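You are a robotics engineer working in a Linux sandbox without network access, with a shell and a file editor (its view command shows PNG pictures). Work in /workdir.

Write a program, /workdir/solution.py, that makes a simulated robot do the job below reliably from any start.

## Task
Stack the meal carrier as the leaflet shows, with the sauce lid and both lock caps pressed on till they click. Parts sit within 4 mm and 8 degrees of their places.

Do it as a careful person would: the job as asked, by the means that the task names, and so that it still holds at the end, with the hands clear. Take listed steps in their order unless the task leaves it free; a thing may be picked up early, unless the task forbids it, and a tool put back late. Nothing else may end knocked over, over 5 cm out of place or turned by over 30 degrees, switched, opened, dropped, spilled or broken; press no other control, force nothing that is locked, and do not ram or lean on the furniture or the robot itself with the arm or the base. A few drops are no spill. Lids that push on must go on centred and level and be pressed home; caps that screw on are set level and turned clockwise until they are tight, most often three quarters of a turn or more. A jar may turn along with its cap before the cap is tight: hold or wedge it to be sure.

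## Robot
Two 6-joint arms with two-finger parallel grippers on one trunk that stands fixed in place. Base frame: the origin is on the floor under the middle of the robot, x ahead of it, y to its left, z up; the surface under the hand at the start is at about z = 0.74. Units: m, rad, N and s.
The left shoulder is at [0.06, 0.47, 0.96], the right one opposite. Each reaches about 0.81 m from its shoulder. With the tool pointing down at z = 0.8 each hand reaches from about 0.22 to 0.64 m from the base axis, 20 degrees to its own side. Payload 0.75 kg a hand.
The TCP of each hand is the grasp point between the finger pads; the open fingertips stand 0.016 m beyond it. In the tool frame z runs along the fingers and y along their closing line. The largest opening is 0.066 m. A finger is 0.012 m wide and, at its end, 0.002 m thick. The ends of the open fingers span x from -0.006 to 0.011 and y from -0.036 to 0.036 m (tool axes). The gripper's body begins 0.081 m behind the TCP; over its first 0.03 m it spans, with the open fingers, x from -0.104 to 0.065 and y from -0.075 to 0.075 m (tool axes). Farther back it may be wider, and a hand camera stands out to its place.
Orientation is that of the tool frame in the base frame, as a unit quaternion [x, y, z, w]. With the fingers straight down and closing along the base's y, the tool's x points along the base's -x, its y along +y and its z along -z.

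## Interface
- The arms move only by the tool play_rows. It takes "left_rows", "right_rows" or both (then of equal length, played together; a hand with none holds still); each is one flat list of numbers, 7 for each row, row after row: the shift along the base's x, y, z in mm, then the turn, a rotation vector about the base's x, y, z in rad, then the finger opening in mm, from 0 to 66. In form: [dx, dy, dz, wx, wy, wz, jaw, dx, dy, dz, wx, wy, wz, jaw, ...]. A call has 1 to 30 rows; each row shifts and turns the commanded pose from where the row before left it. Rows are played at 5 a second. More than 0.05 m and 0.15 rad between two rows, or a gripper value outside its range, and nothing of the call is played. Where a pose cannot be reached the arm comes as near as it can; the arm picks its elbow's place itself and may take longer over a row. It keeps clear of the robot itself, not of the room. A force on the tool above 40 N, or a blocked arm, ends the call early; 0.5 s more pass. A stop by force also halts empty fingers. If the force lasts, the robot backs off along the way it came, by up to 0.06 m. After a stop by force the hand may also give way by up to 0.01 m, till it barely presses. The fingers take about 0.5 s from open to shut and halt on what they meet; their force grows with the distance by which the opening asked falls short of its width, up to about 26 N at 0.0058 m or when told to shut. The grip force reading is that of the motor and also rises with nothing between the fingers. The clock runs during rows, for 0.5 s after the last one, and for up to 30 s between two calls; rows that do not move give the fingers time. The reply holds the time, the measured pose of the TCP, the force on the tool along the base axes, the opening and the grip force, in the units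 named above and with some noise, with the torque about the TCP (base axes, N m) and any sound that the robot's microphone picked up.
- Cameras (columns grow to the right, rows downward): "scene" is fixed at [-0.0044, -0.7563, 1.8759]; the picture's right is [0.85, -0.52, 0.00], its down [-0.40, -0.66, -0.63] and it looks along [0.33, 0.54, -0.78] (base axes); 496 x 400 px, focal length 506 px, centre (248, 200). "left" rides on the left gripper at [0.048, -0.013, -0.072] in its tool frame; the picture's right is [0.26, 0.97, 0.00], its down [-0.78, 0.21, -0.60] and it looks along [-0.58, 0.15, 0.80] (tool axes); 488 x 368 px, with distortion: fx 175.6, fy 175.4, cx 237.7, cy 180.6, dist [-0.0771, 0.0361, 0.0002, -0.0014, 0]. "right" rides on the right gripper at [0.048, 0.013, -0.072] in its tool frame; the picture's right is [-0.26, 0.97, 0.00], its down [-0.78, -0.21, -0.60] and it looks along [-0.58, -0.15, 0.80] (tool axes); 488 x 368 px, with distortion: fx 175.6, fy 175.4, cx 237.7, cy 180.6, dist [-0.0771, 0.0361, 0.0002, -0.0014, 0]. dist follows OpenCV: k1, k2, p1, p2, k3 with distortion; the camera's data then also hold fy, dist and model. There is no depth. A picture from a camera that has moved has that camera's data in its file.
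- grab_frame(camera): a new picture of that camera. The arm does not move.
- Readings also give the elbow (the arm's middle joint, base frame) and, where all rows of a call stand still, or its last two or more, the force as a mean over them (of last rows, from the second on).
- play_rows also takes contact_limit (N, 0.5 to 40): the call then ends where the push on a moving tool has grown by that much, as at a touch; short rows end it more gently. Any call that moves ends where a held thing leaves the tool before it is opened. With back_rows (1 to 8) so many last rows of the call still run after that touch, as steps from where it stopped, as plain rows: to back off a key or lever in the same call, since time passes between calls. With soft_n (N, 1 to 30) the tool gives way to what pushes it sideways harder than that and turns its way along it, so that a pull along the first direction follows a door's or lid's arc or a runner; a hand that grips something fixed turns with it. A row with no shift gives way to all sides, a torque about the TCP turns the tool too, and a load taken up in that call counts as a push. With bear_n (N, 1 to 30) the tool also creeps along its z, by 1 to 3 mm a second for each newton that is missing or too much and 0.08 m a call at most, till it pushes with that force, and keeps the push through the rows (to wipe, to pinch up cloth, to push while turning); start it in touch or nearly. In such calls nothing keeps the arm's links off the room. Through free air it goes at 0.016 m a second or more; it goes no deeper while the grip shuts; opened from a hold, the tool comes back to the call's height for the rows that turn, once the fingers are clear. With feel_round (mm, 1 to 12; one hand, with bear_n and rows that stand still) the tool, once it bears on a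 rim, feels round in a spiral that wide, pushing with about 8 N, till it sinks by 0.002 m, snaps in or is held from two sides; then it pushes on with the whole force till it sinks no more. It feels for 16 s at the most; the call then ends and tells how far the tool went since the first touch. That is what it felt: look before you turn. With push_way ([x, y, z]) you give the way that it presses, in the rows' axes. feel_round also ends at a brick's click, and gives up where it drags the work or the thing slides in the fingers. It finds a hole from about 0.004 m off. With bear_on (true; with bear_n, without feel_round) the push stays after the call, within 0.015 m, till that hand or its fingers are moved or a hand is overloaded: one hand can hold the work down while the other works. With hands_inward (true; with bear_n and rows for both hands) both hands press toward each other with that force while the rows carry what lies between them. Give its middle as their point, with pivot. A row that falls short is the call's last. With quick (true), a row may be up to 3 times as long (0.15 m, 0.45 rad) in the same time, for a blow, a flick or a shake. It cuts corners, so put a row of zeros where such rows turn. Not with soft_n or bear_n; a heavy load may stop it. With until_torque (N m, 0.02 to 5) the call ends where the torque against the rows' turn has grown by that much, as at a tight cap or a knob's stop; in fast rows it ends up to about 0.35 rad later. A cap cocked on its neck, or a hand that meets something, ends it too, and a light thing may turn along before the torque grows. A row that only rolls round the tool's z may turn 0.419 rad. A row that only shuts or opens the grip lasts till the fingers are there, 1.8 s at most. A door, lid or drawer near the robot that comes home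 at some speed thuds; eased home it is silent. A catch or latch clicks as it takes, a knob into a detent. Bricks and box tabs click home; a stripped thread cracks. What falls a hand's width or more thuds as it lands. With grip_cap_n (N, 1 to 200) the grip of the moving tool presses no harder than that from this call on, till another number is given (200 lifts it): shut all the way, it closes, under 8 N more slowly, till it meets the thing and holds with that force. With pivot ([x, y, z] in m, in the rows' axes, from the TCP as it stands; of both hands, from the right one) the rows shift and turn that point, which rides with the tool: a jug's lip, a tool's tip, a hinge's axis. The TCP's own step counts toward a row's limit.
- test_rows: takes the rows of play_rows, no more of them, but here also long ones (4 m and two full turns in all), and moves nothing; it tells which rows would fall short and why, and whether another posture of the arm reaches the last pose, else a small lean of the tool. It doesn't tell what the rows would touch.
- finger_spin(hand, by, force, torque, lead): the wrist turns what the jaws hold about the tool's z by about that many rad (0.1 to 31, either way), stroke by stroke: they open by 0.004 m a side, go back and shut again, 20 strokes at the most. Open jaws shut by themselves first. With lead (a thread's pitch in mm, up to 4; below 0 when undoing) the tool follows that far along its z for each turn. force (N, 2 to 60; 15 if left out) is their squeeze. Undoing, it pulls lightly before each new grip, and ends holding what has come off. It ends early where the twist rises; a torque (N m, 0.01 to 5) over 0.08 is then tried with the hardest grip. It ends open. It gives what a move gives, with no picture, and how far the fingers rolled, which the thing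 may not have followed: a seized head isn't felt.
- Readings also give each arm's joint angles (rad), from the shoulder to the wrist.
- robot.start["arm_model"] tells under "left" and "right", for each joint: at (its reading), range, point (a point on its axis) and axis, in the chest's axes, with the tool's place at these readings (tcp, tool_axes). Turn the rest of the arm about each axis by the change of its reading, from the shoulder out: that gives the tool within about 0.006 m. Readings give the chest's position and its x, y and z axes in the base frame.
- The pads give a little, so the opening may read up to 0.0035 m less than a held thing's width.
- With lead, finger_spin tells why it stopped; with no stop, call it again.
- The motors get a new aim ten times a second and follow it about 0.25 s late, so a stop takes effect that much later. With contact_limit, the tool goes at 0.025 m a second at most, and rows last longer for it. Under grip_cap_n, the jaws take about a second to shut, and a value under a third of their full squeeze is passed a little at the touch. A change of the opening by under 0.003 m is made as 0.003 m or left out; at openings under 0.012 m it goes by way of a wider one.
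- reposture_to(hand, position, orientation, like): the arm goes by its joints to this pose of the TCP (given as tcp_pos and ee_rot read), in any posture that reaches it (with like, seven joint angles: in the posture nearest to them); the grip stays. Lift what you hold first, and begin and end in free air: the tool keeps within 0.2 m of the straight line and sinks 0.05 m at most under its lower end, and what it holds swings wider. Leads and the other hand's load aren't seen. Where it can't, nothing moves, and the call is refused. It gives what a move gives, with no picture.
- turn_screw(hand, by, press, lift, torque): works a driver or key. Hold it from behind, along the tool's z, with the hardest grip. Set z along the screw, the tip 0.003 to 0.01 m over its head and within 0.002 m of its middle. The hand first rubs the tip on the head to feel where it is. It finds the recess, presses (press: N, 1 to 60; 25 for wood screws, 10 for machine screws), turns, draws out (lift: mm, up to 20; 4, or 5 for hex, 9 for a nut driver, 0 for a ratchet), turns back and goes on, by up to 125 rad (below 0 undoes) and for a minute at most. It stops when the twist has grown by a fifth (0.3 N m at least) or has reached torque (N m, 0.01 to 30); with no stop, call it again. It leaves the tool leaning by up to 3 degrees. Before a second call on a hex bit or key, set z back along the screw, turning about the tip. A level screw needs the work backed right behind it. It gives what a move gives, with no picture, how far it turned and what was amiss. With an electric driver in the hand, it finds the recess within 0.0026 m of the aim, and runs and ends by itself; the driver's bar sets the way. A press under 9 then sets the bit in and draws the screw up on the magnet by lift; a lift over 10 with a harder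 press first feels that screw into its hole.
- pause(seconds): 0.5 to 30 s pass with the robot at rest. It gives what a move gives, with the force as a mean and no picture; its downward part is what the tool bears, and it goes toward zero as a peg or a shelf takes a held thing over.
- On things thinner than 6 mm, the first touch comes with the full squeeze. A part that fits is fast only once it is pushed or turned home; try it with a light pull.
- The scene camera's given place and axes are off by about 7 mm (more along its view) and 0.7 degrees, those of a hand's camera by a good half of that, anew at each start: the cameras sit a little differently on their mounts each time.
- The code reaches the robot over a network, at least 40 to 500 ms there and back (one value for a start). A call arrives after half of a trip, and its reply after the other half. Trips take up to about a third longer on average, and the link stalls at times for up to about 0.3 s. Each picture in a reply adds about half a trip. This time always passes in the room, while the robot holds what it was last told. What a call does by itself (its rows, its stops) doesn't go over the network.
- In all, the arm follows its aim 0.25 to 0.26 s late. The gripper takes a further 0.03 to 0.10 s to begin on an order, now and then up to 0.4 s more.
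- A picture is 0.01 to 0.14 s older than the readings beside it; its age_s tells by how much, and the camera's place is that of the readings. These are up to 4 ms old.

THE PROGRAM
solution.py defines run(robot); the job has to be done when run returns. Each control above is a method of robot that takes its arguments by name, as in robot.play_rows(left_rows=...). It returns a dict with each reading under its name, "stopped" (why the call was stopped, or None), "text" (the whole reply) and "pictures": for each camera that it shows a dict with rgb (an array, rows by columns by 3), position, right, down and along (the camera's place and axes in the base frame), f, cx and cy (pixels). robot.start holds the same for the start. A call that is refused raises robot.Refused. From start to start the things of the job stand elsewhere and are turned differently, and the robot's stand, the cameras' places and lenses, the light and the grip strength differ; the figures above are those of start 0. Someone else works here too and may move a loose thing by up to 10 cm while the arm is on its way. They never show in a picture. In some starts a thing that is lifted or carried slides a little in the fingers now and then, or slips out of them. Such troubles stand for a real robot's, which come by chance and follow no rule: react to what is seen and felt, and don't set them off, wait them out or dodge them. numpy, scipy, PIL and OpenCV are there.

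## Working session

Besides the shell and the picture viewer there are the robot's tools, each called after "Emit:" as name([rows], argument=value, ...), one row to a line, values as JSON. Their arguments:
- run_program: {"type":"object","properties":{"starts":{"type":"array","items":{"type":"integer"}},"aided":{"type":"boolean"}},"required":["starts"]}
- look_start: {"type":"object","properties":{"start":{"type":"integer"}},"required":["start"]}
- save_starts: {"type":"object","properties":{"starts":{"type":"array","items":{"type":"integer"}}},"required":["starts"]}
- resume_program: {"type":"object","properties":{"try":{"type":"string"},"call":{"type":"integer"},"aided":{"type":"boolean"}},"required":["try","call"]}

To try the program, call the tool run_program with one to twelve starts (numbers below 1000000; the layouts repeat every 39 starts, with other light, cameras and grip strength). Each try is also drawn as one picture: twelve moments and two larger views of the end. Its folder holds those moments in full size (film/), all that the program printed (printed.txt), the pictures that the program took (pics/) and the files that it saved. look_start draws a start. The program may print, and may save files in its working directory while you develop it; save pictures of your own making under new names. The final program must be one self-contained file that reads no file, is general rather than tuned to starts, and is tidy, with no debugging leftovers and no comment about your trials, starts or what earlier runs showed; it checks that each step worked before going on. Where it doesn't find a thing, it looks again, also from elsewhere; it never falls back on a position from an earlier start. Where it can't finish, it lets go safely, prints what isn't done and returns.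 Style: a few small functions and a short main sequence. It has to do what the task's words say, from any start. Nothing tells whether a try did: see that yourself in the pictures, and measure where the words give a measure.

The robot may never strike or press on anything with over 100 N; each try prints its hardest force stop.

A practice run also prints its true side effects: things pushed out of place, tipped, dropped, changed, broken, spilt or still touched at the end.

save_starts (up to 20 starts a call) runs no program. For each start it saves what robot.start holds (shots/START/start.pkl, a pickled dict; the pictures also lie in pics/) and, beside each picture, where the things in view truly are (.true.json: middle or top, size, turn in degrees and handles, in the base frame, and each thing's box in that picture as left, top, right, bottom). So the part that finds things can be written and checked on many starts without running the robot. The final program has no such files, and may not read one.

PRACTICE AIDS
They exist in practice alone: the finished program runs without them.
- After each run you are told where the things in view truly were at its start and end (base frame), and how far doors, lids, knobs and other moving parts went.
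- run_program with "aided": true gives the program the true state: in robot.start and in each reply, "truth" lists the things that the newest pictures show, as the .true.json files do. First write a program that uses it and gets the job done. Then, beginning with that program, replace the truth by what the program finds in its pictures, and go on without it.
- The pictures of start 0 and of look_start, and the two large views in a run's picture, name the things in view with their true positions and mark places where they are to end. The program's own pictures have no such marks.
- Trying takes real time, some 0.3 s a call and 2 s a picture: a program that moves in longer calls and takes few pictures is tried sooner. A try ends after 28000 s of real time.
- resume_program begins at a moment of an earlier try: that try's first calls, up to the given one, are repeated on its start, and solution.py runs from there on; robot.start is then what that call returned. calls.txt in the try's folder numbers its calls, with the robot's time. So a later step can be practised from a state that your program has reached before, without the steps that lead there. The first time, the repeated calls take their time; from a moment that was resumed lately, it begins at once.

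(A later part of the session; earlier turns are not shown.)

```bash
cd /workdir; ls; wc -l src/*; cat src/1_*.py src/2_*.py
```

```text
dev
old
pics
runs
shots
solution.py
src
start0
tab.py
tab2.py
tab3.py
v
view.py
  146 src/1_geometry.py
  147 src/2_shapes.py
  285 src/3_vision.py
  177 src/4_arm.py
  168 src/5_world.py
  160 src/6_planner.py
  177 src/7_job.py
  228 src/8_task.py
 1488 total
"""Stack the meal carrier as its leaflet shows.

The parts are found by laying their known outlines over the pictures of the two hand cameras.
One Kalman filter holds the places of the parts together with the arms' own errors, so every
picture also calibrates the arm that took it. Poses are 4 x 4 matrices, in metres.
"""
import functools
from collections import namedtuple

import cv2
import numpy as np
from scipy.linalg import block_diag
from scipy.sparse.csgraph import dijkstra
from scipy.spatial import ConvexHull, cKDTree
from scipy.spatial.transform import Rotation

MM = 0.001
DEG = np.pi / 180
TABLE = 0.74
DICE = np.random.default_rng(0)


# ---------------------------------------------------------------- poses

def pose(position=(0, 0, 0), turn=(0, 0, 0)):
    """Poses from positions and rotation vectors; both may be arrays."""
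    position, turn = np.broadcast_arrays(np.asarray(position, float), np.asarray(turn, float))
    T = np.zeros(turn.shape[:-1] + (4, 4))
    T[..., :3, :3] = Rotation.from_rotvec(turn.reshape(-1, 3).copy()).as_matrix().reshape(turn.shape + (3,))
    T[..., :3, 3], T[..., 3, 3] = position, 1
    return T


def about(axis, angle):
    """Turns about one axis (0, 1 or 2)."""
    i, j = (axis + 1) % 3, (axis + 2) % 3
    T = np.zeros(np.shape(angle) + (4, 4))
    T[..., axis, axis] = T[..., 3, 3] = 1
    T[..., i, i] = T[..., j, j] = np.cos(angle)
    T[..., j, i], T[..., i, j] = np.sin(angle), -np.sin(angle)
    return T


def shift(x=0.0, y=0.0, z=0.0):
    T = np.zeros(np.broadcast(x, y, z).shape + (4, 4)) + np.eye(4)
    T[..., 0, 3], T[..., 1, 3], T[..., 2, 3] = x, y, z
    return T


def twist(step):
    """The pose for a small step: three angles, then three lengths."""
    return pose(step[..., 3:], step[..., :3])


def turn_of(T):
    return Rotation.from_matrix(T[..., :3, :3]).as_rotvec()


def yaw_of(T):
    return np.arctan2(T[..., 1, 0] - T[..., 0, 1], T[..., 0, 0] + T[..., 1, 1])


def tilt_of(T):
    return np.arccos(np.clip(T[..., 2, 2], -1, 1))


def carry(T, points):
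    return points @ np.swapaxes(T[..., :3, :3], -1, -2) + T[..., None, :3, 3]


def adjoint(T):
    """Takes steps in the frame T to steps in the frame that T is given in."""
    R = T[:3, :3]
    return np.block([[R, 0 * R], [np.cross(T[:3, 3], R.T).T, R]])


def size(vectors):
    return np.sqrt((vectors * vectors).sum(-1))


def unit(vectors):
    return vectors / (size(vectors)[..., None] + 1e-12)


def spread(low, high, step):
    return np.linspace(low, high, int(abs(high - low) / step) + 2)


def rim(radius, z, step):
    angle = spread(0, 2 * np.pi, step / max(radius, step))[:-1]
    return np.c_[radius * np.cos(angle), radius * np.sin(angle), z + 0 * angle]


inv = np.linalg.inv


# ---------------------------------------------------------------- solids

class Tube:
    """A tube, or with no bore a cylinder, along the z axis of `at`. Lengths are in mm."""

    def __init__(self, radius, bore, low, high, at=np.eye(4), step=4):
        self.radius, self.bore, self.low, self.high = np.array([radius, bore, low, high]) * MM
        self.back = inv(at)
        rings = [(r, z) for r in {radius, bore} - {0} for z in spread(low, high, step)]
        rings += [(r, z) for r in spread(bore, radius, step)[:-1] for z in (low, high)]
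        self.skin = carry(at, np.vstack([rim(r, z, step) for r, z in rings]) * MM)

    def hides(self, points, eye, margin=0.4 * MM):
        """Which of the points this solid, shrunk by the margin, hides from the eye."""
        start = carry(self.back, points)
        ray = carry(self.back, eye[None]) - start + 1e-9
        flat = (ray[:, :2] ** 2).sum(1)
        middle = -(start[:, :2] * ray[:, :2]).sum(1) / flat
        miss = ((start[:, :2] + middle[:, None] * ray[:, :2]) ** 2).sum(1)
        outer, inner = (np.sqrt(np.maximum(r * r - miss, 0) / flat)
                        for r in (self.radius - margin, self.bore and self.bore + margin))
        low, high = ((z - start[:, 2]) / ray[:, 2] for z in (self.low + margin, self.high - margin))
        enter = np.maximum(np.minimum(low, high), np.maximum(middle - outer, 0))
        leave = np.minimum(np.maximum(low, high), np.minimum(middle + outer, 1))
        return (enter < leave) & ((enter < middle - inner) | (leave > middle + inner))


class Block:
    """The convex solid round some corners, given in mm."""

    def __init__(self, corners, step=4):
        hull = ConvexHull(np.array(corners) * MM)
        self.planes = np.unique(hull.equations.round(9), axis=0)
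        skin = []
        for a, b, c in hull.points[hull.simplices]:
            n = int(max(size(a - b), size(b - c), size(c - a)) / (step * MM)) + 1
            i, j = np.tril_indices(n + 1)
            skin.append(a + np.outer(i / n, b - a) + np.outer(j / n, c - b))
        skin = np.vstack(skin)
        self.skin = skin[np.unique((skin / (step * MM)).round(), axis=0, return_index=True)[1]]

    def hides(self, points, eye, margin=0.4 * MM):
        height = points @ self.planes[:, :3].T + self.planes[:, 3] + margin
        climb = (eye - points) @ self.planes[:, :3].T + 1e-12
        cross = -height / climb
        return np.where(climb < 0, cross, 0).max(1).clip(0) < np.where(climb > 0, cross, 1).min(1).clip(None, 1)


def corners(xs, ys, zs):
    return [(x, y, z) for x in xs for y in ys for z in zs]


# ---------------------------------------------------------------- the parts' shapes

class Shape:
    """Solids, edges to look for and spots of known colour, in mm from the middle of the foot."""

    def __init__(self, turns=0):
        self.turns = turns    # in how many turns about z it looks the same; 0 if it is round
        self.solids, self.edges, self.spots = [], np.zeros((0, 9)), np.zeros((0, 4))
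        self.skin = np.zeros((0, 3))

    def solid(self, *solids):
        self.solids += solids
        self.skin = np.vstack([self.skin] + [solid.skin for solid in solids])
        return self

    def near(self, points, eye):
        """Whether any line from these points to the eye comes near the shape."""
        low, high = self.skin[::7].min(0), self.skin[::7].max(0)
        off = size(np.cross((low + high) / 2 - eye, unit(points - eye)))
        return (off < size(high - low) / 2 + 0.005).any()

    def edge(self, points, tangents, step, weight, radius=0):
        """Rows of point, tangent, spacing, weight and, on a cylinder's axis, the way to its outline."""
        rows = np.c_[points * MM, tangents, np.tile([step * MM, weight, radius * MM], (len(points), 1))]
        self.edges = np.vstack([self.edges, rows])
        return self

    def circle(self, radius, z, weight=1.0, x=0):
        step = np.sqrt(radius) * 0.7
        points = rim(radius, z, step)
        return self.edge(points + [x, 0, 0], np.cross([0, 0, 1], points) / radius, step, weight)

    def line(self, *path, weight=1.0, radius=0):
        for a, b in zip(np.array(path, float), np.array(path[1:], float)):
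            n = int(np.sqrt(size(b - a)) * 1.5)
            points = a + np.outer(np.arange(0.5, n) / n, b - a)
            for side in {radius, -radius}:
                self.edge(points, np.tile(unit(b - a), (n, 1)), size(b - a) / n, weight, side)
        return self

    def tube(self, radius, bore, low, high, x=0, weight=1.0):
        self.solid(Tube(radius, bore, low, high, shift(x * MM)))
        return self.line((x, 0, low), (x, 0, high), weight=weight, radius=radius) if weight else self

    def paint(self, colour, points):
        rows = np.c_[np.array(points) * MM, np.full(len(points), list(COLOURS).index(colour))]
        self.spots = np.vstack([self.spots, rows])
        return self


def pot_shape(colour=None):
    pot = Shape(2 if colour else 0).tube(57.4, 55.2, 0, 54.8).tube(55.2, 0, 0, 3, weight=0)
    pot.circle(57.4, 54.8).circle(55.2, 54.8).circle(57.4, 0).circle(55.2, 3, 0.3)
    if colour:
        pot.paint(colour, np.vstack([rim(57.6, 15, 20), rim(57.6, 30, 20)]))
        for x in (-71, 71):
            pot.tube(12.5, 5, 38.5, 50.4, x).circle(12.5, 50.4, x=x).circle(7, 50.4, x=x).circle(12.5, 38.5, x=x)
    if colour == "blue":
        pot.solid(*(Block(corners((-5, 5), (47.5 * s, 55 * s), (3, 44))) for s in (-1, 1)))
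    if colour == "yellow":
        pot.tube(25.4, 22, 3, 9.4, weight=0).circle(25.4, 9.4, 0.5)
    return pot


def lid_shape():
    lid = Shape().tube(58.6, 51.4, 14, 16, weight=0).tube(53, 50.5, 0, 14, weight=0).tube(51, 0, 0, 2, weight=0)
    lid.circle(58.6, 15.8).circle(51.4, 16).circle(49.4, 2, 0.5)
    return lid.tube(8.6, 0, 2, 15.6).circle(8.4, 15.5).circle(8.6, 2).paint("black", rim(5, 15.6, 5))


def frame_shape():
    frame = Shape(2).tube(61, 0, 0, 5, weight=0).solid(Block(corners((-83, 83), (-12, 12), (0, 5))))
    frame.circle(61, 4.8).circle(61, 0, 0.5)
    for s in (-1, 1):
        frame.tube(3.9, 0, 5, 197, 71 * s).circle(3, 198, x=71 * s)
        frame.line((60 * s, 12, 4.8), (83.3 * s, 12, 4.8), (83.3 * s, -12, 4.8), (60 * s, -12, 4.8))
    return frame


def handle_shape():
    handle = Shape(2).solid(Block(corners((-62, 62), (-11.2, 11.2), (0, 7))),
                            Tube(8.8, 0, -37, 37, shift(z=0.0352) @ about(1, 90 * DEG)))
    handle.line((-35, 0, 35.2), (35, 0, 35.2), radius=8.8).paint("wood", corners(range(-30, 31, 6), [0], [44]))
    for s in (-1, 1):
        handle.solid(Block(corners((35 * s, 38 * s), (-8, 8), (7, 40))))
        handle.tube(12, 5, 0, 8, 71 * s, 0).circle(12, 8, x=71 * s).circle(6.6, 8, x=71 * s).circle(12, 0, x=71 * s)
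        handle.line((-62, 11.3 * s, 7), (62, 11.3 * s, 7)).line((-62, 11.2 * s, 0), (62, 11.2 * s, 0))
    return handle


def puck_shape(radius, height, colour):
    puck = Shape().tube(radius, 0, 0, height).circle(radius, height).circle(radius, 0)
    return puck.paint(colour, np.vstack([rim(radius * 0.3, height, 5), rim(radius * 0.65, height, 5)]))


def cap_shape():
    cap = Shape().tube(9.7, 0, 0, 19).tube(7.6, 0, 19, 21, weight=0)
    cap.circle(9.7, 19, 0.7).circle(7.6, 21, 0.5).circle(9.7, 0)
    return cap.paint("black", np.vstack([rim(4, 21, 6), rim(9.8, 10, 8), rim(4, 0, 6)]))


def divider_shape(shape=None, y=0, z=0):
    divider = (shape or Shape(2)).solid(Block(corners((-53.5, 53.5), (y - 1.6, y + 1.6), (z, z + 34))))
    for face in (y - 1.6, y + 1.6):
        divider.line(*[(x, face, z + h) for x, h in ((-53.5, 0), (-53.5, 34), (53.5, 34), (53.5, 0), (-53.5, 0))])
    return divider


def board_shape():
    board = Shape(1).solid(Block(corners((-75, 75), (-80, 80), (0, 9))))
    board.solid(*(Block(corners((x - 7, x + 7), (y - 3, y + 3), (9, 23))) for x in (-40, 40) for y in (45, 55)))
    for z, weight in ((0, 0.5), (9, 1)):
        board.line((-75, -80, z), (75, -80, z), (75, 80, z), (-75, 80, z), (-75, -80, z), weight=weight)
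    return board


def leaflet_shape():
    face = [(-210, -96, 2), (210, -96, 2), (210, 53, 265), (-210, 53, 265)]
    leaflet = Shape(1).solid(Block(face + corners((-210, 210), (-92,), (0,)) + corners((-210, 210), (57,), (263,)), 8))
    leaflet.solid(Block(corners((-210, 210), (-90, 96), (0,)) + corners((-210, 210), (54,), (250,)), 10))
    marks = [(x, -97 + 149 * t, 2 + 263 * t) for x in range(-190, 191, 38) for t in (0.05, 0.95)]
    return leaflet.line(*face, face[0]).paint("white", marks)


# Mean and spread of brightness, red and blue, as logarithms against the table's colour.
COLOURS = {"black": ((-0.7, -0.04, 0.14), (0.3, 0.08, 0.09)),
           "blue": ((-0.4, -0.3, 0.48), (0.6, 0.17, 0.2)),
           "yellow": ((-0.1, 0.1, -0.8), (0.5, 0.15, 0.3)),
           "red": ((-0.5, 0.65, 0), (0.6, 0.25, 0.15)),
           "green": ((-0.2, -0.58, -0.3), (0.5, 0.17, 0.15)),
           "wood": ((-0.25, 0.24, -0.13), (0.35, 0.09, 0.1)),
           "white": ((0.42, -0.09, 0.16), (0.22, 0.07, 0.08))}

FINGER = [corners((0, 8), (0, 2), (16,)) + corners((19,), (3, 23), (-38,)) + corners((-25, 19), (5, 25), (-56,)),
          corners((19, 27), (4, 25), (-43, -54)) + corners((19,), (4, 25), (-37, -58)),
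          corners((-19, 19), (5, 25), (-56, -76))]
GRIPPER = [corners((-17, 17), (-75, 75), (-75, -98)), corners((-104, 0), (-21, 21), (-81, -130)),
           corners((20, 66), (-35, 35), (-62, -110)), corners((-33, 33), (-36, 36), (-98, -215))]


@functools.cache
def hand_shape(opening, whole=True):
    """A gripper in its tool frame, or just its fingers, at an opening in whole mm."""
    fingers = [Block((np.array(hull) + [0, opening / 2, 0]) * [1, side, 1], 5) for hull in FINGER for side in (-1, 1)]
    return Shape().solid(*fingers, *(Block(hull, 8) for hull in GRIPPER if whole))
```

```bash
cd /workdir; cat src/3_*.py
```

```text
# ---------------------------------------------------------------- what is known of the places

class Belief:
    """The joint covariance of all that is estimated; each body owns a slot in it."""

    def __init__(self):
        self.cov, self.bodies = np.zeros((0, 0)), []

    def enrol(self, body, sigma):
        self.bodies.append(body)
        self.cov = block_diag(self.cov, np.diag(np.square(sigma)))
        return slice(len(self.cov) - len(sigma), len(self.cov))

    def dismiss(self, body):
        """Forget the body that was enrolled last."""
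        self.bodies.remove(body)
        self.cov = self.cov[:body.slot.start, :body.slot.start]

    def fade(self, slot, keep, cov):
        """Keep only a share of what ties this slot to the others, and add fresh doubt."""
        self.cov[slot] *= keep
        self.cov[:, slot] *= keep
        self.cov[slot, slot] += cov

    def learn(self, jacobian, prior, step, posterior):
        """Take in that some quantity was measured to lie `step` from where it was expected."""
        gain = self.cov @ jacobian.T @ inv(prior)
        self.cov -= gain @ (prior - posterior) @ gain.T
        self.cov = (self.cov + self.cov.T) / 2
        for body in self.bodies:
            body.correct(gain[body.slot] @ step)


def doubt(tilt, yaw, side, height):
    """Standard deviations of a pose, from degrees and mm."""
    return np.array([tilt * DEG, tilt * DEG, yaw * DEG, side * MM, side * MM, height * MM])


class Body:
    """Something rigid whose pose is estimated relative to its parent (None: the table)."""

    def __init__(self, belief, local, sigma, parent=None):
        self.belief, self.local, self.parent = belief, local, parent
        self.slot = belief.enrol(self, sigma)

    def pose(self):
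        return self.parent.pose() @ self.local if self.parent else self.local

    def jacobian(self):
        J = self.parent.jacobian() if self.parent else np.zeros((6, len(self.belief.cov)))
        J[:, self.slot] = adjoint(self.pose())
        return J

    def correct(self, step):
        self.local = self.local @ twist(step)

    def reset(self, T, sigma, parent=None, frame=np.eye(4)):
        """Start afresh at the pose T, with doubts that hold in a frame of the body."""
        self.parent, self.local = parent, inv(parent.pose()) @ T if parent else T
        self.loosen(sigma, frame, keep=0)

    def loosen(self, sigma, frame=np.eye(4), keep=1):
        root = adjoint(frame) * sigma
        self.belief.fade(self.slot, keep, root @ root.T)


# ---------------------------------------------------------------- pictures

def blur(image, sigma):
    return cv2.GaussianBlur(image, (0, 0), sigma)


def sample(image, pixels):
    flat = pixels.reshape(-1, pixels.shape[-2], 2).astype(np.float32)
    values = cv2.remap(image, flat, None, cv2.INTER_LINEAR, borderMode=cv2.BORDER_CONSTANT)
    return values.reshape(pixels.shape[:-1] + image.shape[2:])


def edge_field(image):
    """For each pixel, how clear an edge it is and which way it faces (as a doubled angle)."""
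    dx, dy = (cv2.Sobel(image, -1, *order, scale=1 / 8) for order in ((1, 0), (0, 1)))
    xx, xy, yy = (cv2.transform(a * b, np.ones((1, 3))) for a, b in ((dx, dx), (dx, dy), (dy, dy)))
    return np.dstack([xx - yy, 2 * xy]) / (blur(xx + yy, 1.5) + 2)[..., None]


def doubled(normals):
    x, y = normals[..., 0], normals[..., 1]
    return np.stack([x * x - y * y, 2 * x * y], -1)


Match = namedtuple("Match", "step cov quality weight")


class View:
    """One picture of a hand camera, and the means to hold shapes against it."""

    def __init__(self, arm, picture, screens=()):
        self.arm, self.q, self.opening, self.screens = arm, arm.q, round(arm.width / MM), list(screens)
        self.focal = np.array([picture["f"], picture["fy"]])
        self.centre = np.array([picture["cx"], picture["cy"]]) - 0.5
        self.lens = np.array(picture["dist"])
        self.rgb = picture["rgb"].astype(np.float32) / 255
        self.image = blur(100 * np.sqrt(self.rgb + 0.02), 0.5)
        self.place()

    def place(self):
        """Work out where the camera was, what its fingers leave free, and the colours."""
        self.pose = self.arm.camera_at(self.q)
        self.free = self.free_pixels()
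        field = edge_field(self.image) * self.free[..., None]
        self.fields = {sigma: blur(field, sigma) * sigma / 2 for sigma in (1.5, 3)}
        table = self.pixels(carry(inv(self.pose), TABLE_POINTS))
        logs = np.log(self.rgb + 0.04)
        seen = sample(self.free, table) > 0.99
        logs = logs - np.median(sample(logs, table)[seen] if seen.sum() > 20 else logs[self.free > 0], axis=0)
        tones = cv2.transform(logs, np.array([[0.3, 0.5, 0.2], [1, -1, 0], [0, -1, 1]]))
        self.colours = [self.free * np.exp(-0.5 * cv2.transform(((tones - np.float32(mean)) / np.float32(width)) ** 2, np.ones((1, 3))))
                        for mean, width in COLOURS.values()]

    def free_pixels(self):
        rows, columns = self.rgb.shape[:2]
        grid = np.stack(np.meshgrid(np.arange(1.5, columns, 4), np.arange(1.5, rows, 4)), -1)
        rays = cv2.undistortPoints((grid.reshape(-1, 1, 2) - self.centre) / self.focal, np.eye(3), self.lens)
        mount = self.arm.camera.local
        ends = carry(mount, np.c_[rays[:, 0], np.ones(len(rays))])
        hidden = sum(solid.hides(ends, mount[:3, 3], -1.2 * MM) for solid in hand_shape(self.opening, False).solids)
        free = cv2.resize((hidden == 0).astype(np.float32).reshape(grid.shape[:2]), (columns, rows), interpolation=0)
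        return cv2.erode(free, np.ones((5, 5)), borderValue=0)

    def pixels(self, points):
        """Project points given in the camera's frame; those behind it land outside the picture."""
        depth = np.maximum(points[..., 2], 1e-3)
        x, y = points[..., 0] / depth, points[..., 1] / depth
        square = np.minimum(x * x + y * y, 5)
        k1, k2, p1, p2 = self.lens[:4]
        gain = 1 + square * (k1 + k2 * square) + 2 * (p1 * y + p2 * x).clip(-0.1, 0.1)
        return np.stack([x * gain + p2 * square, y * gain + p1 * square], -1) * self.focal + self.centre

    def trace(self, edges, T):
        """Edge points of a shape at the pose T in the camera: places, pixels, normals, weights."""
        points = carry(T, edges[:, :3])
        tangents = edges[:, 3:6] @ np.swapaxes(T[..., :3, :3], -1, -2)
        away = points - tangents * (points * tangents).sum(-1, keepdims=True)
        lean = (edges[:, 8] / size(away)).clip(-0.9, 0.9)[..., None]
        points = points + lean * (np.sqrt(1 - lean ** 2) * np.cross(tangents, away) - lean * away)
        pixels = self.pixels(points)
        along = self.pixels(points + tangents * 1e-4) - pixels
        weights = edges[:, 7] * np.minimum(size(along) * 1e4 * edges[:, 6] / 3, 1)
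        return points, pixels, unit(along[..., ::-1] * [1, -1]), weights

    def score(self, edges, spots, T, sigma):
        """How well the picture bears out edges and colours at each of the poses T."""
        _, pixels, normals, weights = self.trace(edges, T)
        total = ((sample(self.fields[sigma], pixels) * doubled(normals)).sum(-1) * weights).sum(-1)
        return total + self.colour_match(spots, T).sum(-1) * SPOT_WEIGHT

    def colour_match(self, spots, T):
        if not len(spots):
            return np.zeros(T.shape[:-2] + (0,))
        return sample(self.colours[int(spots[0, 3])], self.pixels(carry(T, spots[:, :3])))

    def nearest_edges(self, pixels, normals, reach):
        """For each pixel, how far along its normal the best edge lies, and how clear it is (0 to 1)."""
        steps = np.arange(-reach - 1, reach + 1.01, 0.5)
        across = pixels[:, None] + steps[:, None] * normals[:, None]
        along = normals[:, None, ::-1] * [1, -1]
        profiles = [sample(self.image, across + k * along) for k in (-1, 0, 1)]
        mean = sum(profiles) / 3
        slope = size(mean[:, 2:] - mean[:, :-2]) - 0.5 * size(profiles[2] - profiles[0])[:, 1:-1]
        before, here, after = slope[:, :-2], slope[:, 1:-1], slope[:, 2:]
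        offsets = steps[2:-2] + 0.25 * (before - after) / np.minimum(before - 2 * here + after, -1e-6)
        clear = np.where((here >= before) & (here > after) & (here > 0), here ** 2 / (here ** 2 + 6), 0)
        best = np.arange(len(pixels)), (clear * np.exp(-(steps[2:-2] / reach) ** 2)).argmax(1)
        return offsets[best].clip(-reach, reach), clear[best]

    def align(self, edges, T, prior, step):
        """Pull the shape onto the picture's edges: the step from T, its covariance, each point's support."""
        for reach in (4, 2.5, 1.5, 1.5):
            here = T @ twist(step)
            _, pixels, normals, weights = self.trace(edges, here)
            moved = self.trace(edges, here @ twist(np.eye(6) * 1e-5))[1]
            J = ((moved - pixels) * normals).sum(-1).T * 1e5
            offsets, clear = self.nearest_edges(pixels, normals, reach)
            change = np.zeros(6)
            for _ in range(3):
                support = clear / (1 + ((offsets - J @ change) / (0.3 + 0.35 * reach)) ** 2) ** 2
                weighted = J.T * weights * support / EDGE_VARIANCE
                posterior = inv(weighted @ J + inv(prior))
                change = posterior @ (weighted @ offsets - np.linalg.solve(prior, step))
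            step = step + change
        return step, posterior, support * weights, weights

    def fit(self, edges, spots, T, prior):
        """The likeliest step from T within the prior, its covariance, and the share of edges borne out."""
        few = edges[::len(edges) // 100 + 1]
        steps = DICE.normal(size=(1500, 6))
        steps[0] = 0
        odds = (steps ** 2).sum(1)
        steps = steps @ np.linalg.cholesky(prior).T
        shifts = self.pixels(carry(T @ twist(steps[:40]), few[:, :3]))
        wander = np.median(size(shifts - shifts[0]))
        count = int(np.clip(12 * wander ** 2, 1, len(steps)))
        scores = self.score(few, spots, T @ twist(steps[:count]), 3 if wander > 4 else 1.5)
        results = []
        for i in np.argsort(0.2 * odds[:count] - scores)[:int(np.clip(wander * 1.5, 1, 10))]:
            step, posterior, support, weights = self.align(edges, T, prior, steps[i])
            colour = self.colour_match(spots, T @ twist(step))
            merit = support.sum() + SPOT_WEIGHT * colour.sum() - 0.5 * step @ np.linalg.solve(prior, step)
            tint = min(1, (colour.sum() + 1) / (0.3 * len(colour) + 1))
            results.append((merit, step, posterior, tint * support.sum() / weights.sum(), weights.sum()))
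        return Match(*max(results, key=lambda result: result[0])[1:])

    def covers(self, T):
        """Whether the place T lies in or near the picture."""
        return (abs(self.pixels((inv(self.pose) @ T)[:3, 3]) - self.centre) < self.centre + 60).all()

    def visible(self, shape, T, screens):
        """The edges and spots of a shape at T (in the world) that none of the screens (shape, pose) hides."""
        relative = inv(self.pose) @ T
        points = np.vstack([self.trace(shape.edges, relative)[0], carry(relative, shape.spots[:, :3])])
        shown = sample(self.free, self.pixels(points)) > 0.99
        for screen, S in screens if shown.any() else ():
            back = inv(S) @ self.pose
            local = carry(back, points)
            if screen.near(local[shown], back[:3, 3]):
                for solid in screen.solids:
                    shown &= ~solid.hides(local, back[:3, 3])
        return shape.edges[shown[:len(shape.edges)]], shape.spots[shown[len(shape.edges):]]


SPOT_WEIGHT = 1.0
EDGE_VARIANCE = 0.7
TABLE_POINTS = np.array(corners(spread(0.22, 0.7, 0.02), spread(-0.55, 0.5, 0.02), [TABLE]))


class Chart:
    """Maps, seen from straight above, of the edges and colours that some views show at a given height."""
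    CELL = 2.5 * MM

    def __init__(self, views, low=(0.17, -0.85), high=(0.95, 0.65)):
        self.views, self.levels = views, {}
        self.grid = np.dstack(np.meshgrid(*(np.arange(a, b, self.CELL) for a, b in zip(low, high)), [0.0]))

    def level(self, z):
        z = round(z / 0.005) * 0.005
        if z not in self.levels:
            total, count = 0, 0.25
            for view in self.views:
                points = carry(inv(view.pose), self.grid + [0, 0, z]).astype(np.float32)
                pixels = view.pixels(points).astype(np.float32)
                weight = cv2.erode(sample(view.free, pixels), None) * np.minimum(0.42 / size(points), 1) ** 4
                maps = [edge_field(sample(view.image, pixels))] + [sample(c, pixels) for c in view.colours]
                total, count = total + np.dstack(maps) * weight[..., None], count + weight
            self.levels[z] = [np.pad(blur(layer / count, 1.2), 100) for layer in np.moveaxis(total, 2, 0)]
        return self.levels[z]

    def scores(self, shape, T):
        """How well the shape fits, posed as T but shifted to each second cell."""
        edges = shape.edges[(abs(shape.edges[:, 5]) < 0.1) & (shape.edges[:, 8] == 0)]
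        edges = edges[::len(edges) // 120 + 1]
        facing = -doubled(edges[:, 3:6] @ T[:3, :3].T) * edges[:, 7:8] / len(edges)
        terms = [(p, layer, w[layer]) for p, w in zip(carry(T, edges[:, :3]), facing) for layer in (0, 1)]
        terms += [(p, 2 + int(colour), 0.6 / len(shape.spots))
                  for p, colour in zip(carry(T, shape.spots[:, :3]), shape.spots[:, 3])]
        rows, columns = self.grid.shape[:2]
        total = np.zeros(self.grid[::2, ::2].shape[:2], np.float32)
        for p, layer, weight in terms:
            x, y = (p[:2] / self.CELL).round().astype(int) + 100
            total += np.float32(weight) * self.level(p[2])[layer][y:y + rows:2, x:x + columns:2]
        return total

    def candidates(self, shape, allowed, count, height=TABLE):
        """The best upright poses of a shape on allowed cells."""
        step = max(0.007 / size(shape.edges[:, :2]).max(), 3 * DEG)
        yaws = spread(0, 2 * np.pi / shape.turns, step)[:-1] if shape.turns else [0]
        scores = np.array([self.scores(shape, shift(z=height) @ about(2, yaw)) for yaw in yaws])
        cells = self.grid[::2, ::2]
        best = scores.max(0) * allowed(cells)
        for _ in range(count):
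            i, j = np.unravel_index(best.argmax(), best.shape)
            if best[i, j] > 0.08:
                yield shift(*cells[i, j, :2], height) @ about(2, yaws[scores[:, i, j].argmax()])
            best[size(cells - cells[i, j]) < 0.025] = 0
```

```bash
cd /workdir; cat src/4_*.py src/5_*.py
```

```text
# ---------------------------------------------------------------- the arms

UPPER, FOREARM, HAND, CRANK = 0.30584, 0.3, 0.2, 0.1958
ARM_DOUBT = np.r_[np.array([1, 0.6, 0.6, 3, 2.5, 3]) * DEG, np.full(3, 5 * MM)]
WOBBLE = np.array([0.12, 0.12, 0.12, 0.25, 0.25, 0.25]) * DEG


class Linkage:
    """An arm's kinematics, with estimated errors of its joints and of its shoulder's place."""

    def __init__(self, belief, side):
        self.belief, self.side, self.sign = belief, side, -1 if side == "left" else 1
        self.shoulder = np.array([0.06, -0.47 * self.sign, 0.96])
        self.error = np.zeros(15)    # lasting joint errors, shoulder, passing joint errors
        self.slot = belief.enrol(self, np.r_[ARM_DOUBT, WOBBLE])
        self.q = self.settled = np.zeros(6)
        mount = pose((0.0484, 0.0128 * self.sign, -0.0722)) @ about(2, (90 + 14.9 * self.sign) * DEG) @ about(0, -36.66 * DEG)
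        self.camera = Body(belief, mount, doubt(0.4, 0.4, 3.5, 3.5), self)

    def links(self, q, true=True):
        """The frames of the six joints and of the tool, as they truly are or as the robot reads them."""
        q = (q + true * (self.error[:6] + self.error[9:])) * [self.sign, 1, 1, self.sign, 1, self.sign]
        waist = shift(*self.shoulder + true * self.error[6:9]) @ about(2, q[..., 0])
        upper = waist @ about(1, q[..., 1])
        fore = upper @ shift(0.0595, 0, 0.3) @ about(1, q[..., 2])
        wrist = fore @ shift(z=FOREARM) @ about(2, q[..., 3])
        bend = wrist @ about(1, q[..., 4])
        roll = bend @ about(2, q[..., 5])
        return waist, upper, fore, wrist, bend, roll, roll @ shift(z=HAND)

    def pose(self):
        return self.links(self.q)[-1]

    def camera_at(self, q):
        return self.links(q)[-1] @ self.camera.local

    def joints(self, T):
        """The readings at which the tool truly has the poses T; not a number where out of reach."""
        w = T[..., :3, 3] - HAND * T[..., :3, 2] - self.shoulder - self.error[6:9]
        cos = (size(w) ** 2 - UPPER ** 2 - FOREARM ** 2) / (2 * UPPER * FOREARM)
        bend = np.arccos(np.where(abs(cos) < 1, cos, np.nan))
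        waist = np.arctan2(w[..., 1], w[..., 0])
        lean = np.arctan2(size(w[..., :2]), w[..., 2]) - np.arctan2(FOREARM * np.sin(bend), UPPER + FOREARM * cos)
        M = about(1, -lean - bend) @ about(2, -waist) @ T
        q = np.stack([waist, lean - CRANK, bend + CRANK, np.arctan2(M[..., 1, 2], M[..., 0, 2]), tilt_of(M),
                      np.arctan2(M[..., 2, 1], -M[..., 2, 0])], -1)
        return q * [self.sign, 1, 1, self.sign, 1, self.sign] - self.error[:6] - self.error[9:]

    def axes(self):
        """The step of the world that a unit turn of each joint stands for."""
        frames = self.links(self.q)
        return np.array([adjoint(T)[:, axis] * (self.sign if axis == 2 else 1)
                         for T, axis in zip(frames, (2, 1, 1, 2, 1, 2))]).T

    def jacobian(self):
        J, axes = np.zeros((6, len(self.belief.cov))), self.axes()
        J[:, self.slot] = np.hstack([axes, np.eye(6)[:, 3:], axes])
        return J

    def correct(self, step):
        self.error = self.error + step

    def settle(self):
        """Forget the passing errors, the more the farther the arm has gone."""
        keep = np.exp(-size(self.q - self.settled) / 0.6)
        self.settled = self.q
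        self.error[9:] *= keep
        self.belief.fade(slice(self.slot.start + 9, self.slot.stop), keep, np.diag(WOBBLE ** 2) * (1 - keep ** 2))

    def read(self, reply):
        """Take the joint readings, refined by the finer reading of the tool's position."""
        self.q = np.delete(reply[self.side + "_joint angles"], 2)
        self.width = reply[self.side + "_grip_width"]
        tcp = self.links(self.q + np.vstack([np.zeros(6), np.eye(6) * 1e-5]), False)[-1][:, :3, 3]
        J = (tcp[1:] - tcp[0]).T * 1e5
        self.q = self.q + J.T @ np.linalg.solve(J @ J.T + 0.01 * np.eye(3), reply[self.side + "_tcp_pos"] - tcp[0])


STIFFNESS = np.array([43, 265, 227, 10.4, 37, 10.4])     # of the joints, in N m / rad
FRICTION = np.array([2, 14, 7, 1.5, 2, 1.5]) * 1e-3      # by how much a moving joint trails its aim
SAG = np.array([0, 22, 5, 0, 0, 0]) * 1e-3
LOWEST = np.array([-2.2, -1.2, CRANK + 0.2, -2.6, 0.26, -2.87])
HIGHEST = np.array([2.2, 1.15, 2.7, 2.6, 2.08, 2.87])


class Trouble(Exception):
    """A step did not work out."""


class Arm(Linkage):
    """Moves one arm, making up for the sag and the friction of its joints."""

    def __init__(self, robot, belief, side):
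        super().__init__(belief, side)
        self.robot, self.jaw, self.held, self.heard = robot, 66, None, ""
        self.read(robot.start)
        self.sag, self.aim = SAG.copy(), self.q - SAG

    def strain(self, q):
        """The cost of postures: it rises toward the joints' limits and is infinite beyond them."""
        room = np.minimum(q - LOWEST, HIGHEST - q)
        return np.where(room > 0, np.exp(-abs(room) / 0.17), np.inf).sum(-1) * 2

    def play(self, aims, rest=1, **options):
        """Send joint aims as rows. Tells whether all of them were played."""
        aims = [self.aim, *aims]
        T = self.links(np.array(aims + aims[-1:] * rest), False)[-1]
        rows = np.c_[np.diff(T[:, :3, 3], axis=0) / MM, turn_of(T[1:] @ inv(T[:-1])), np.full(len(T) - 1, self.jaw)]
        self.aim = aims[-1]
        for chunk in np.array_split(rows, (len(rows) + 29) // 30):
            reply = self.robot.play_rows(**{self.side + "_rows": chunk.ravel().tolist()}, **options)
            self.read(reply)
            self.heard += str(reply.get("heard", ""))
            if reply["stopped"] or "out of reach" in reply["text"]:
                self.sag, self.aim = SAG.copy(), self.q - SAG
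                if "left the tool" in str(reply["stopped"]):
                    raise Trouble("it slipped out of the fingers")
                return False
        return True

    def follow(self, path, stride=0.045, touching=False, **options):
        """Go through these joint readings, at most `stride` metres a row."""
        aims, last, lead = [self.aim], self.q, self.aim - self.q + self.sag
        for q in path:
            moving = abs(q - last) > 0.0006
            lead = np.where(moving, np.sign(q - last) * FRICTION, lead)
            aim, last = np.where(moving | (len(path) > 1), q - self.sag + lead, aims[-1]), q
            T = self.links(np.linspace(aims[-1], aim, 21), False)[-1]
            rows = 20 * max(size(np.diff(T[:, :3, 3], axis=0)).max() / stride, size(turn_of(T[1:] @ inv(T[:-1]))).max() / 0.14)
            aims += list(np.linspace(aims[-1], aim, int(rows) + 2)[1:])
        played = self.play(aims[1:], **options)
        if played and not touching:
            self.sag += np.where(moving, 0.6 * (self.q - last), 0)
        return played

    def line(self, T, stride=0.015, **options):
        """Take the tool straight to the pose T."""
        start = self.pose()
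        shares = spread(0, 1, stride / (size(T[:3, 3] - start[:3, 3]) + 1e-9))[1:, None]
        poses = pose(turn=shares * turn_of(T @ inv(start))) @ start
        poses[:, :3, 3] = start[:3, 3] + shares * (T[:3, 3] - start[:3, 3])
        path = self.joints(poses)
        if not (abs(np.diff(np.vstack([self.q, path]), axis=0)) < 1).all():
            raise Trouble("out of reach")
        return self.follow(path, **options)

    def tool_jacobian(self):
        """How the tool turns and how its tip shifts with each joint."""
        return adjoint(shift(*-self.pose()[:3, 3])) @ self.axes()

    def home_in(self, T, tolerance):
        """Nudge the tool to the pose T, sparing the two joints that stick the most."""
        weights = 1 / np.array([0.008, 0.008, 0.006, 0.0003, 0.0003, 0.001])
        for _ in range(7):
            error = np.r_[turn_of(T @ inv(self.pose())), T[:3, 3] - self.pose()[:3, 3]]
            if size(error * [0.03, 0.03, 0.04, 1, 1, 0.4]) < tolerance:
                break
            J, choices = self.tool_jacobian() * weights[:, None], []
            for spared, cost in (([1, 2], 0), ([2], 4), ([1], 5), ([], 9)):
                step = np.linalg.pinv(J * ~np.isin(range(6), spared), 1e-9) @ (error * weights)
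                choices.append((cost + size(J @ step - error * weights) ** 2 + size(step / 0.1) ** 2, step))
            self.follow([self.q + min(choices, key=lambda choice: choice[0])[1].clip(-0.2, 0.2)])

    def press(self, T, force):
        """Go toward the pose T, and push down with this force on arriving there."""
        q = self.joints(T)
        if np.isnan(q).any():
            raise Trouble("out of reach")
        push = -force * self.tool_jacobian()[5] / STIFFNESS
        aim = q - self.sag + push + np.clip(push + q - self.q, -FRICTION, FRICTION)
        self.play(list(np.linspace(self.aim, aim, 6)[1:]), rest=2)

    def grip(self, jaw):
        self.jaw = jaw
        self.play([], rest=3)


# ---------------------------------------------------------------- the things on the table

Hold = namedtuple("Hold", "grips pads width opening leans")


def hold(places, tilts, width, opening, depth=4.5, leans=(0,)):
    """How to take a part. A place is where the pads meet it, `depth` mm from their tips, y being the closing line."""
    pads = shift(2.5 * MM, 0, (16 - depth) * MM)
    ways = about(2, np.array([[0], [np.pi]])) @ about(1, np.pi - np.array(tilts) * DEG) @ inv(pads)
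    grips = (places[:, None] @ ways.reshape(-1, 4, 4)).reshape(-1, 4, 4)
    return Hold(grips, pads, width * MM, opening, pads @ about(0, np.array(leans) * DEG) @ inv(pads))


class Part(Body):
    def __init__(self, belief, name, shape, radius, hold):
        super().__init__(belief, np.eye(4), np.zeros(6))
        self.name, self.shape, self.radius, self.hold = name, shape, radius, hold
        self.known = False

    def doubt(self, tilt, yaw, side, height):
        return doubt(tilt, yaw * bool(self.shape.turns), side, height)

    def skin(self):
        return carry(self.pose(), self.shape.skin)

    def covers(self, points):
        """Which points lie over the part's outline."""
        local = carry(inv(self.pose()), points)[..., :2]
        if self.shape.turns == 1:
            return (abs(local) < abs(self.shape.skin[:, :2]).max(0)).all(-1)
        return size(local) < self.radius

    def rides_on(self, other):
        return self is other or isinstance(self.parent, Part) and self.parent.rides_on(other)


class World:
    def __init__(self):
        self.belief = Belief()
        self.parts = []

    def add(self, name, shape, radius, hold=None):
        self.parts.append(Part(self.belief, name, shape, radius * MM, hold))
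        return self.parts[-1]

    def others(self, without=None):
        """The parts that have been found, but for one and whatever it carries."""
        return [part for part in self.parts if part.known and not part.rides_on(without)]

    def screens(self, without=None):
        return [(part.shape, part.pose()) for part in self.others(without)]

    def observe(self, view, part, screens, least):
        """Match one part in the view and, if it fits, learn from it. None if too little of it is in sight."""
        view.pose, T = view.arm.camera.pose(), part.pose()
        if not view.covers(T):
            return None
        edges, spots = view.visible(part.shape, T, screens + view.screens)
        relative = inv(view.pose) @ T
        if len(edges) < 12 or view.trace(edges, relative)[3].sum() < 10:
            return None
        H = adjoint(inv(T)) @ (part.jacobian() - view.arm.camera.jacobian())
        prior = H @ self.belief.cov @ H.T + np.diag(doubt(0.2, 0.2, 0.3, 0.3) ** 2)
        match = view.fit(edges, spots, relative, prior)
        if match.quality > least:
            self.belief.learn(H, prior, match.step, match.cov)
        return match

    def update(self, view, parts, least=0.35):
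        """Match the parts in the view, the largest in the picture first."""
        def extent(part):
            return view.trace(view.visible(part.shape, part.pose(), [])[0], inv(view.pose) @ part.pose())[3].sum()

        now, view.arm.q = view.arm.q, view.q
        view.arm.settle()
        view.place()
        matches = {part: self.observe(view, part, self.screens(), least) for part in sorted(parts, key=extent)[::-1]}
        view.place()
        view.arm.q = now
        return matches

    def vacant(self, part, points):
        """Which of these places on the table no other part takes up."""
        taken = [other.covers(points) for other in self.others(part) if other.name != "board"]
        return ~np.any(taken + [np.zeros(points.shape[:-1], bool)], axis=0)

    def polish(self, shape, views, poses, sigma):
        """The best pose near the given ones, by random search over several views."""
        edges = shape.edges[::len(shape.edges) // 100 + 1]
        for scale, fineness in ((1, 3), (0.6, 1.5), (0.3, 1.5)):
            poses = poses[np.arange(240) % len(poses)]
            steps = twist(DICE.normal(size=(240, 6)) * sigma * scale)
            places = shift(*poses[:, :3, 3].T)
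            poses = places @ steps @ inv(places) @ poses
            scores = sum(view.score(edges, shape.spots, inv(view.pose) @ poses, fineness) for view in views)
            poses = poses[np.argsort(-scores)[:6]]
        return poses[0]

    def rate(self, part, views, T):
        """The share of the part's outline that the views bear out at the pose T."""
        screens = self.screens(part) + [(part.shape, T)]
        support, weight = 0, 12
        for view in views:
            edges, spots = view.visible(part.shape, T, screens + view.screens)
            if len(edges) > 10:
                match = view.fit(edges, spots, inv(view.pose) @ T, np.diag(doubt(0.3, 0.5, 0.6, 0.6) ** 2))
                support, weight = support + match.quality * match.weight, weight + match.weight
        return support / weight

    def rests(self, part, T):
        """The ways in which the part may rest near T: poses to start from, their spread and their odds."""
        turn = 0.003 / size(part.shape.edges[:, :2]).max() / DEG
        round_about = about(2, spread(0, 2 * np.pi, 3 * DEG))
        upright = T @ round_about if part.name == "frame" else T[None]
        ring = T[:3, 3] + rim(part.radius + 0.012, 0, 0.01)
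        boarded = sum(other.covers(ring).mean() for other in self.others(part) if other.name == "board")
        if boarded < 1:
            yield upright, part.doubt(0, turn, 2.5, 0), 1
        if boarded > 0.3:
            yield shift(z=0.009) @ upright, part.doubt(0, turn, 3.5, 0), 1
        if 0 < boarded < 1 and part.radius < 0.03:
            yield shift(z=0.005) @ upright, doubt(10, 0, 3, 2), 0.9
        if part.name == "lock cap":
            yield shift(z=0.0097 + 0.009 * (boarded == 1)) @ T @ round_about @ LYING, doubt(0, 5, 3, 0), 0.9

    def search(self, part, chart, count=5):
        """The part's best pose on the chart, and its rating."""
        results = [(0, None)]
        for T in chart.candidates(part.shape, lambda cells: self.vacant(part, cells), count):
            views = [view for view in chart.views if view.covers(T)]
            for poses, sigma, odds in self.rests(part, T):
                best = self.polish(part.shape, views, poses, sigma)
                results.append((odds * self.rate(part, views, best), best))
        return max(results, key=lambda result: result[0])

    def calibrate(self, views):
        """A first calibration of both arms, on whatever pots and lids each picture shows."""
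        start, parts, self.parts = self.belief.cov.copy(), self.parts, []
        for view in views:
            self.update(view, self.others(), 0.4)
            chart = Chart([view])
            for shape in (lid_shape(), pot_shape()):
                for T in chart.candidates(shape, lambda cells: self.vacant(None, cells), 4):
                    if size(T[:3, 3] - view.pose[:3, 3]) < 0.55 and self.vacant(None, T[None, :3, 3])[0]:
                        mark = self.add("mark", shape, 100)
                        mark.reset(T, doubt(0.1, 0, 15, 0.2))
                        match = self.observe(view, mark, [(shape, T)], 0.5)
                        mark.known = bool(match and match.quality > 0.5)
                        if not mark.known:
                            self.belief.dismiss(self.parts.pop())
        self.replay(views, start)
        while self.parts:
            self.belief.dismiss(self.parts.pop())
        self.parts = parts

    def replay(self, views, start):
        """Go through the views again, starting from the present estimates but with the first doubts."""
        self.belief.cov[:] = 0
        self.belief.cov[:len(start), :len(start)] = start
        for part in self.others():
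            part.loosen(part.doubt(0.1, 3, 5, 0.2))
        for view in views:
            self.update(view, self.others())


LYING = about(1, 90 * DEG) @ shift(z=-0.0105)
```

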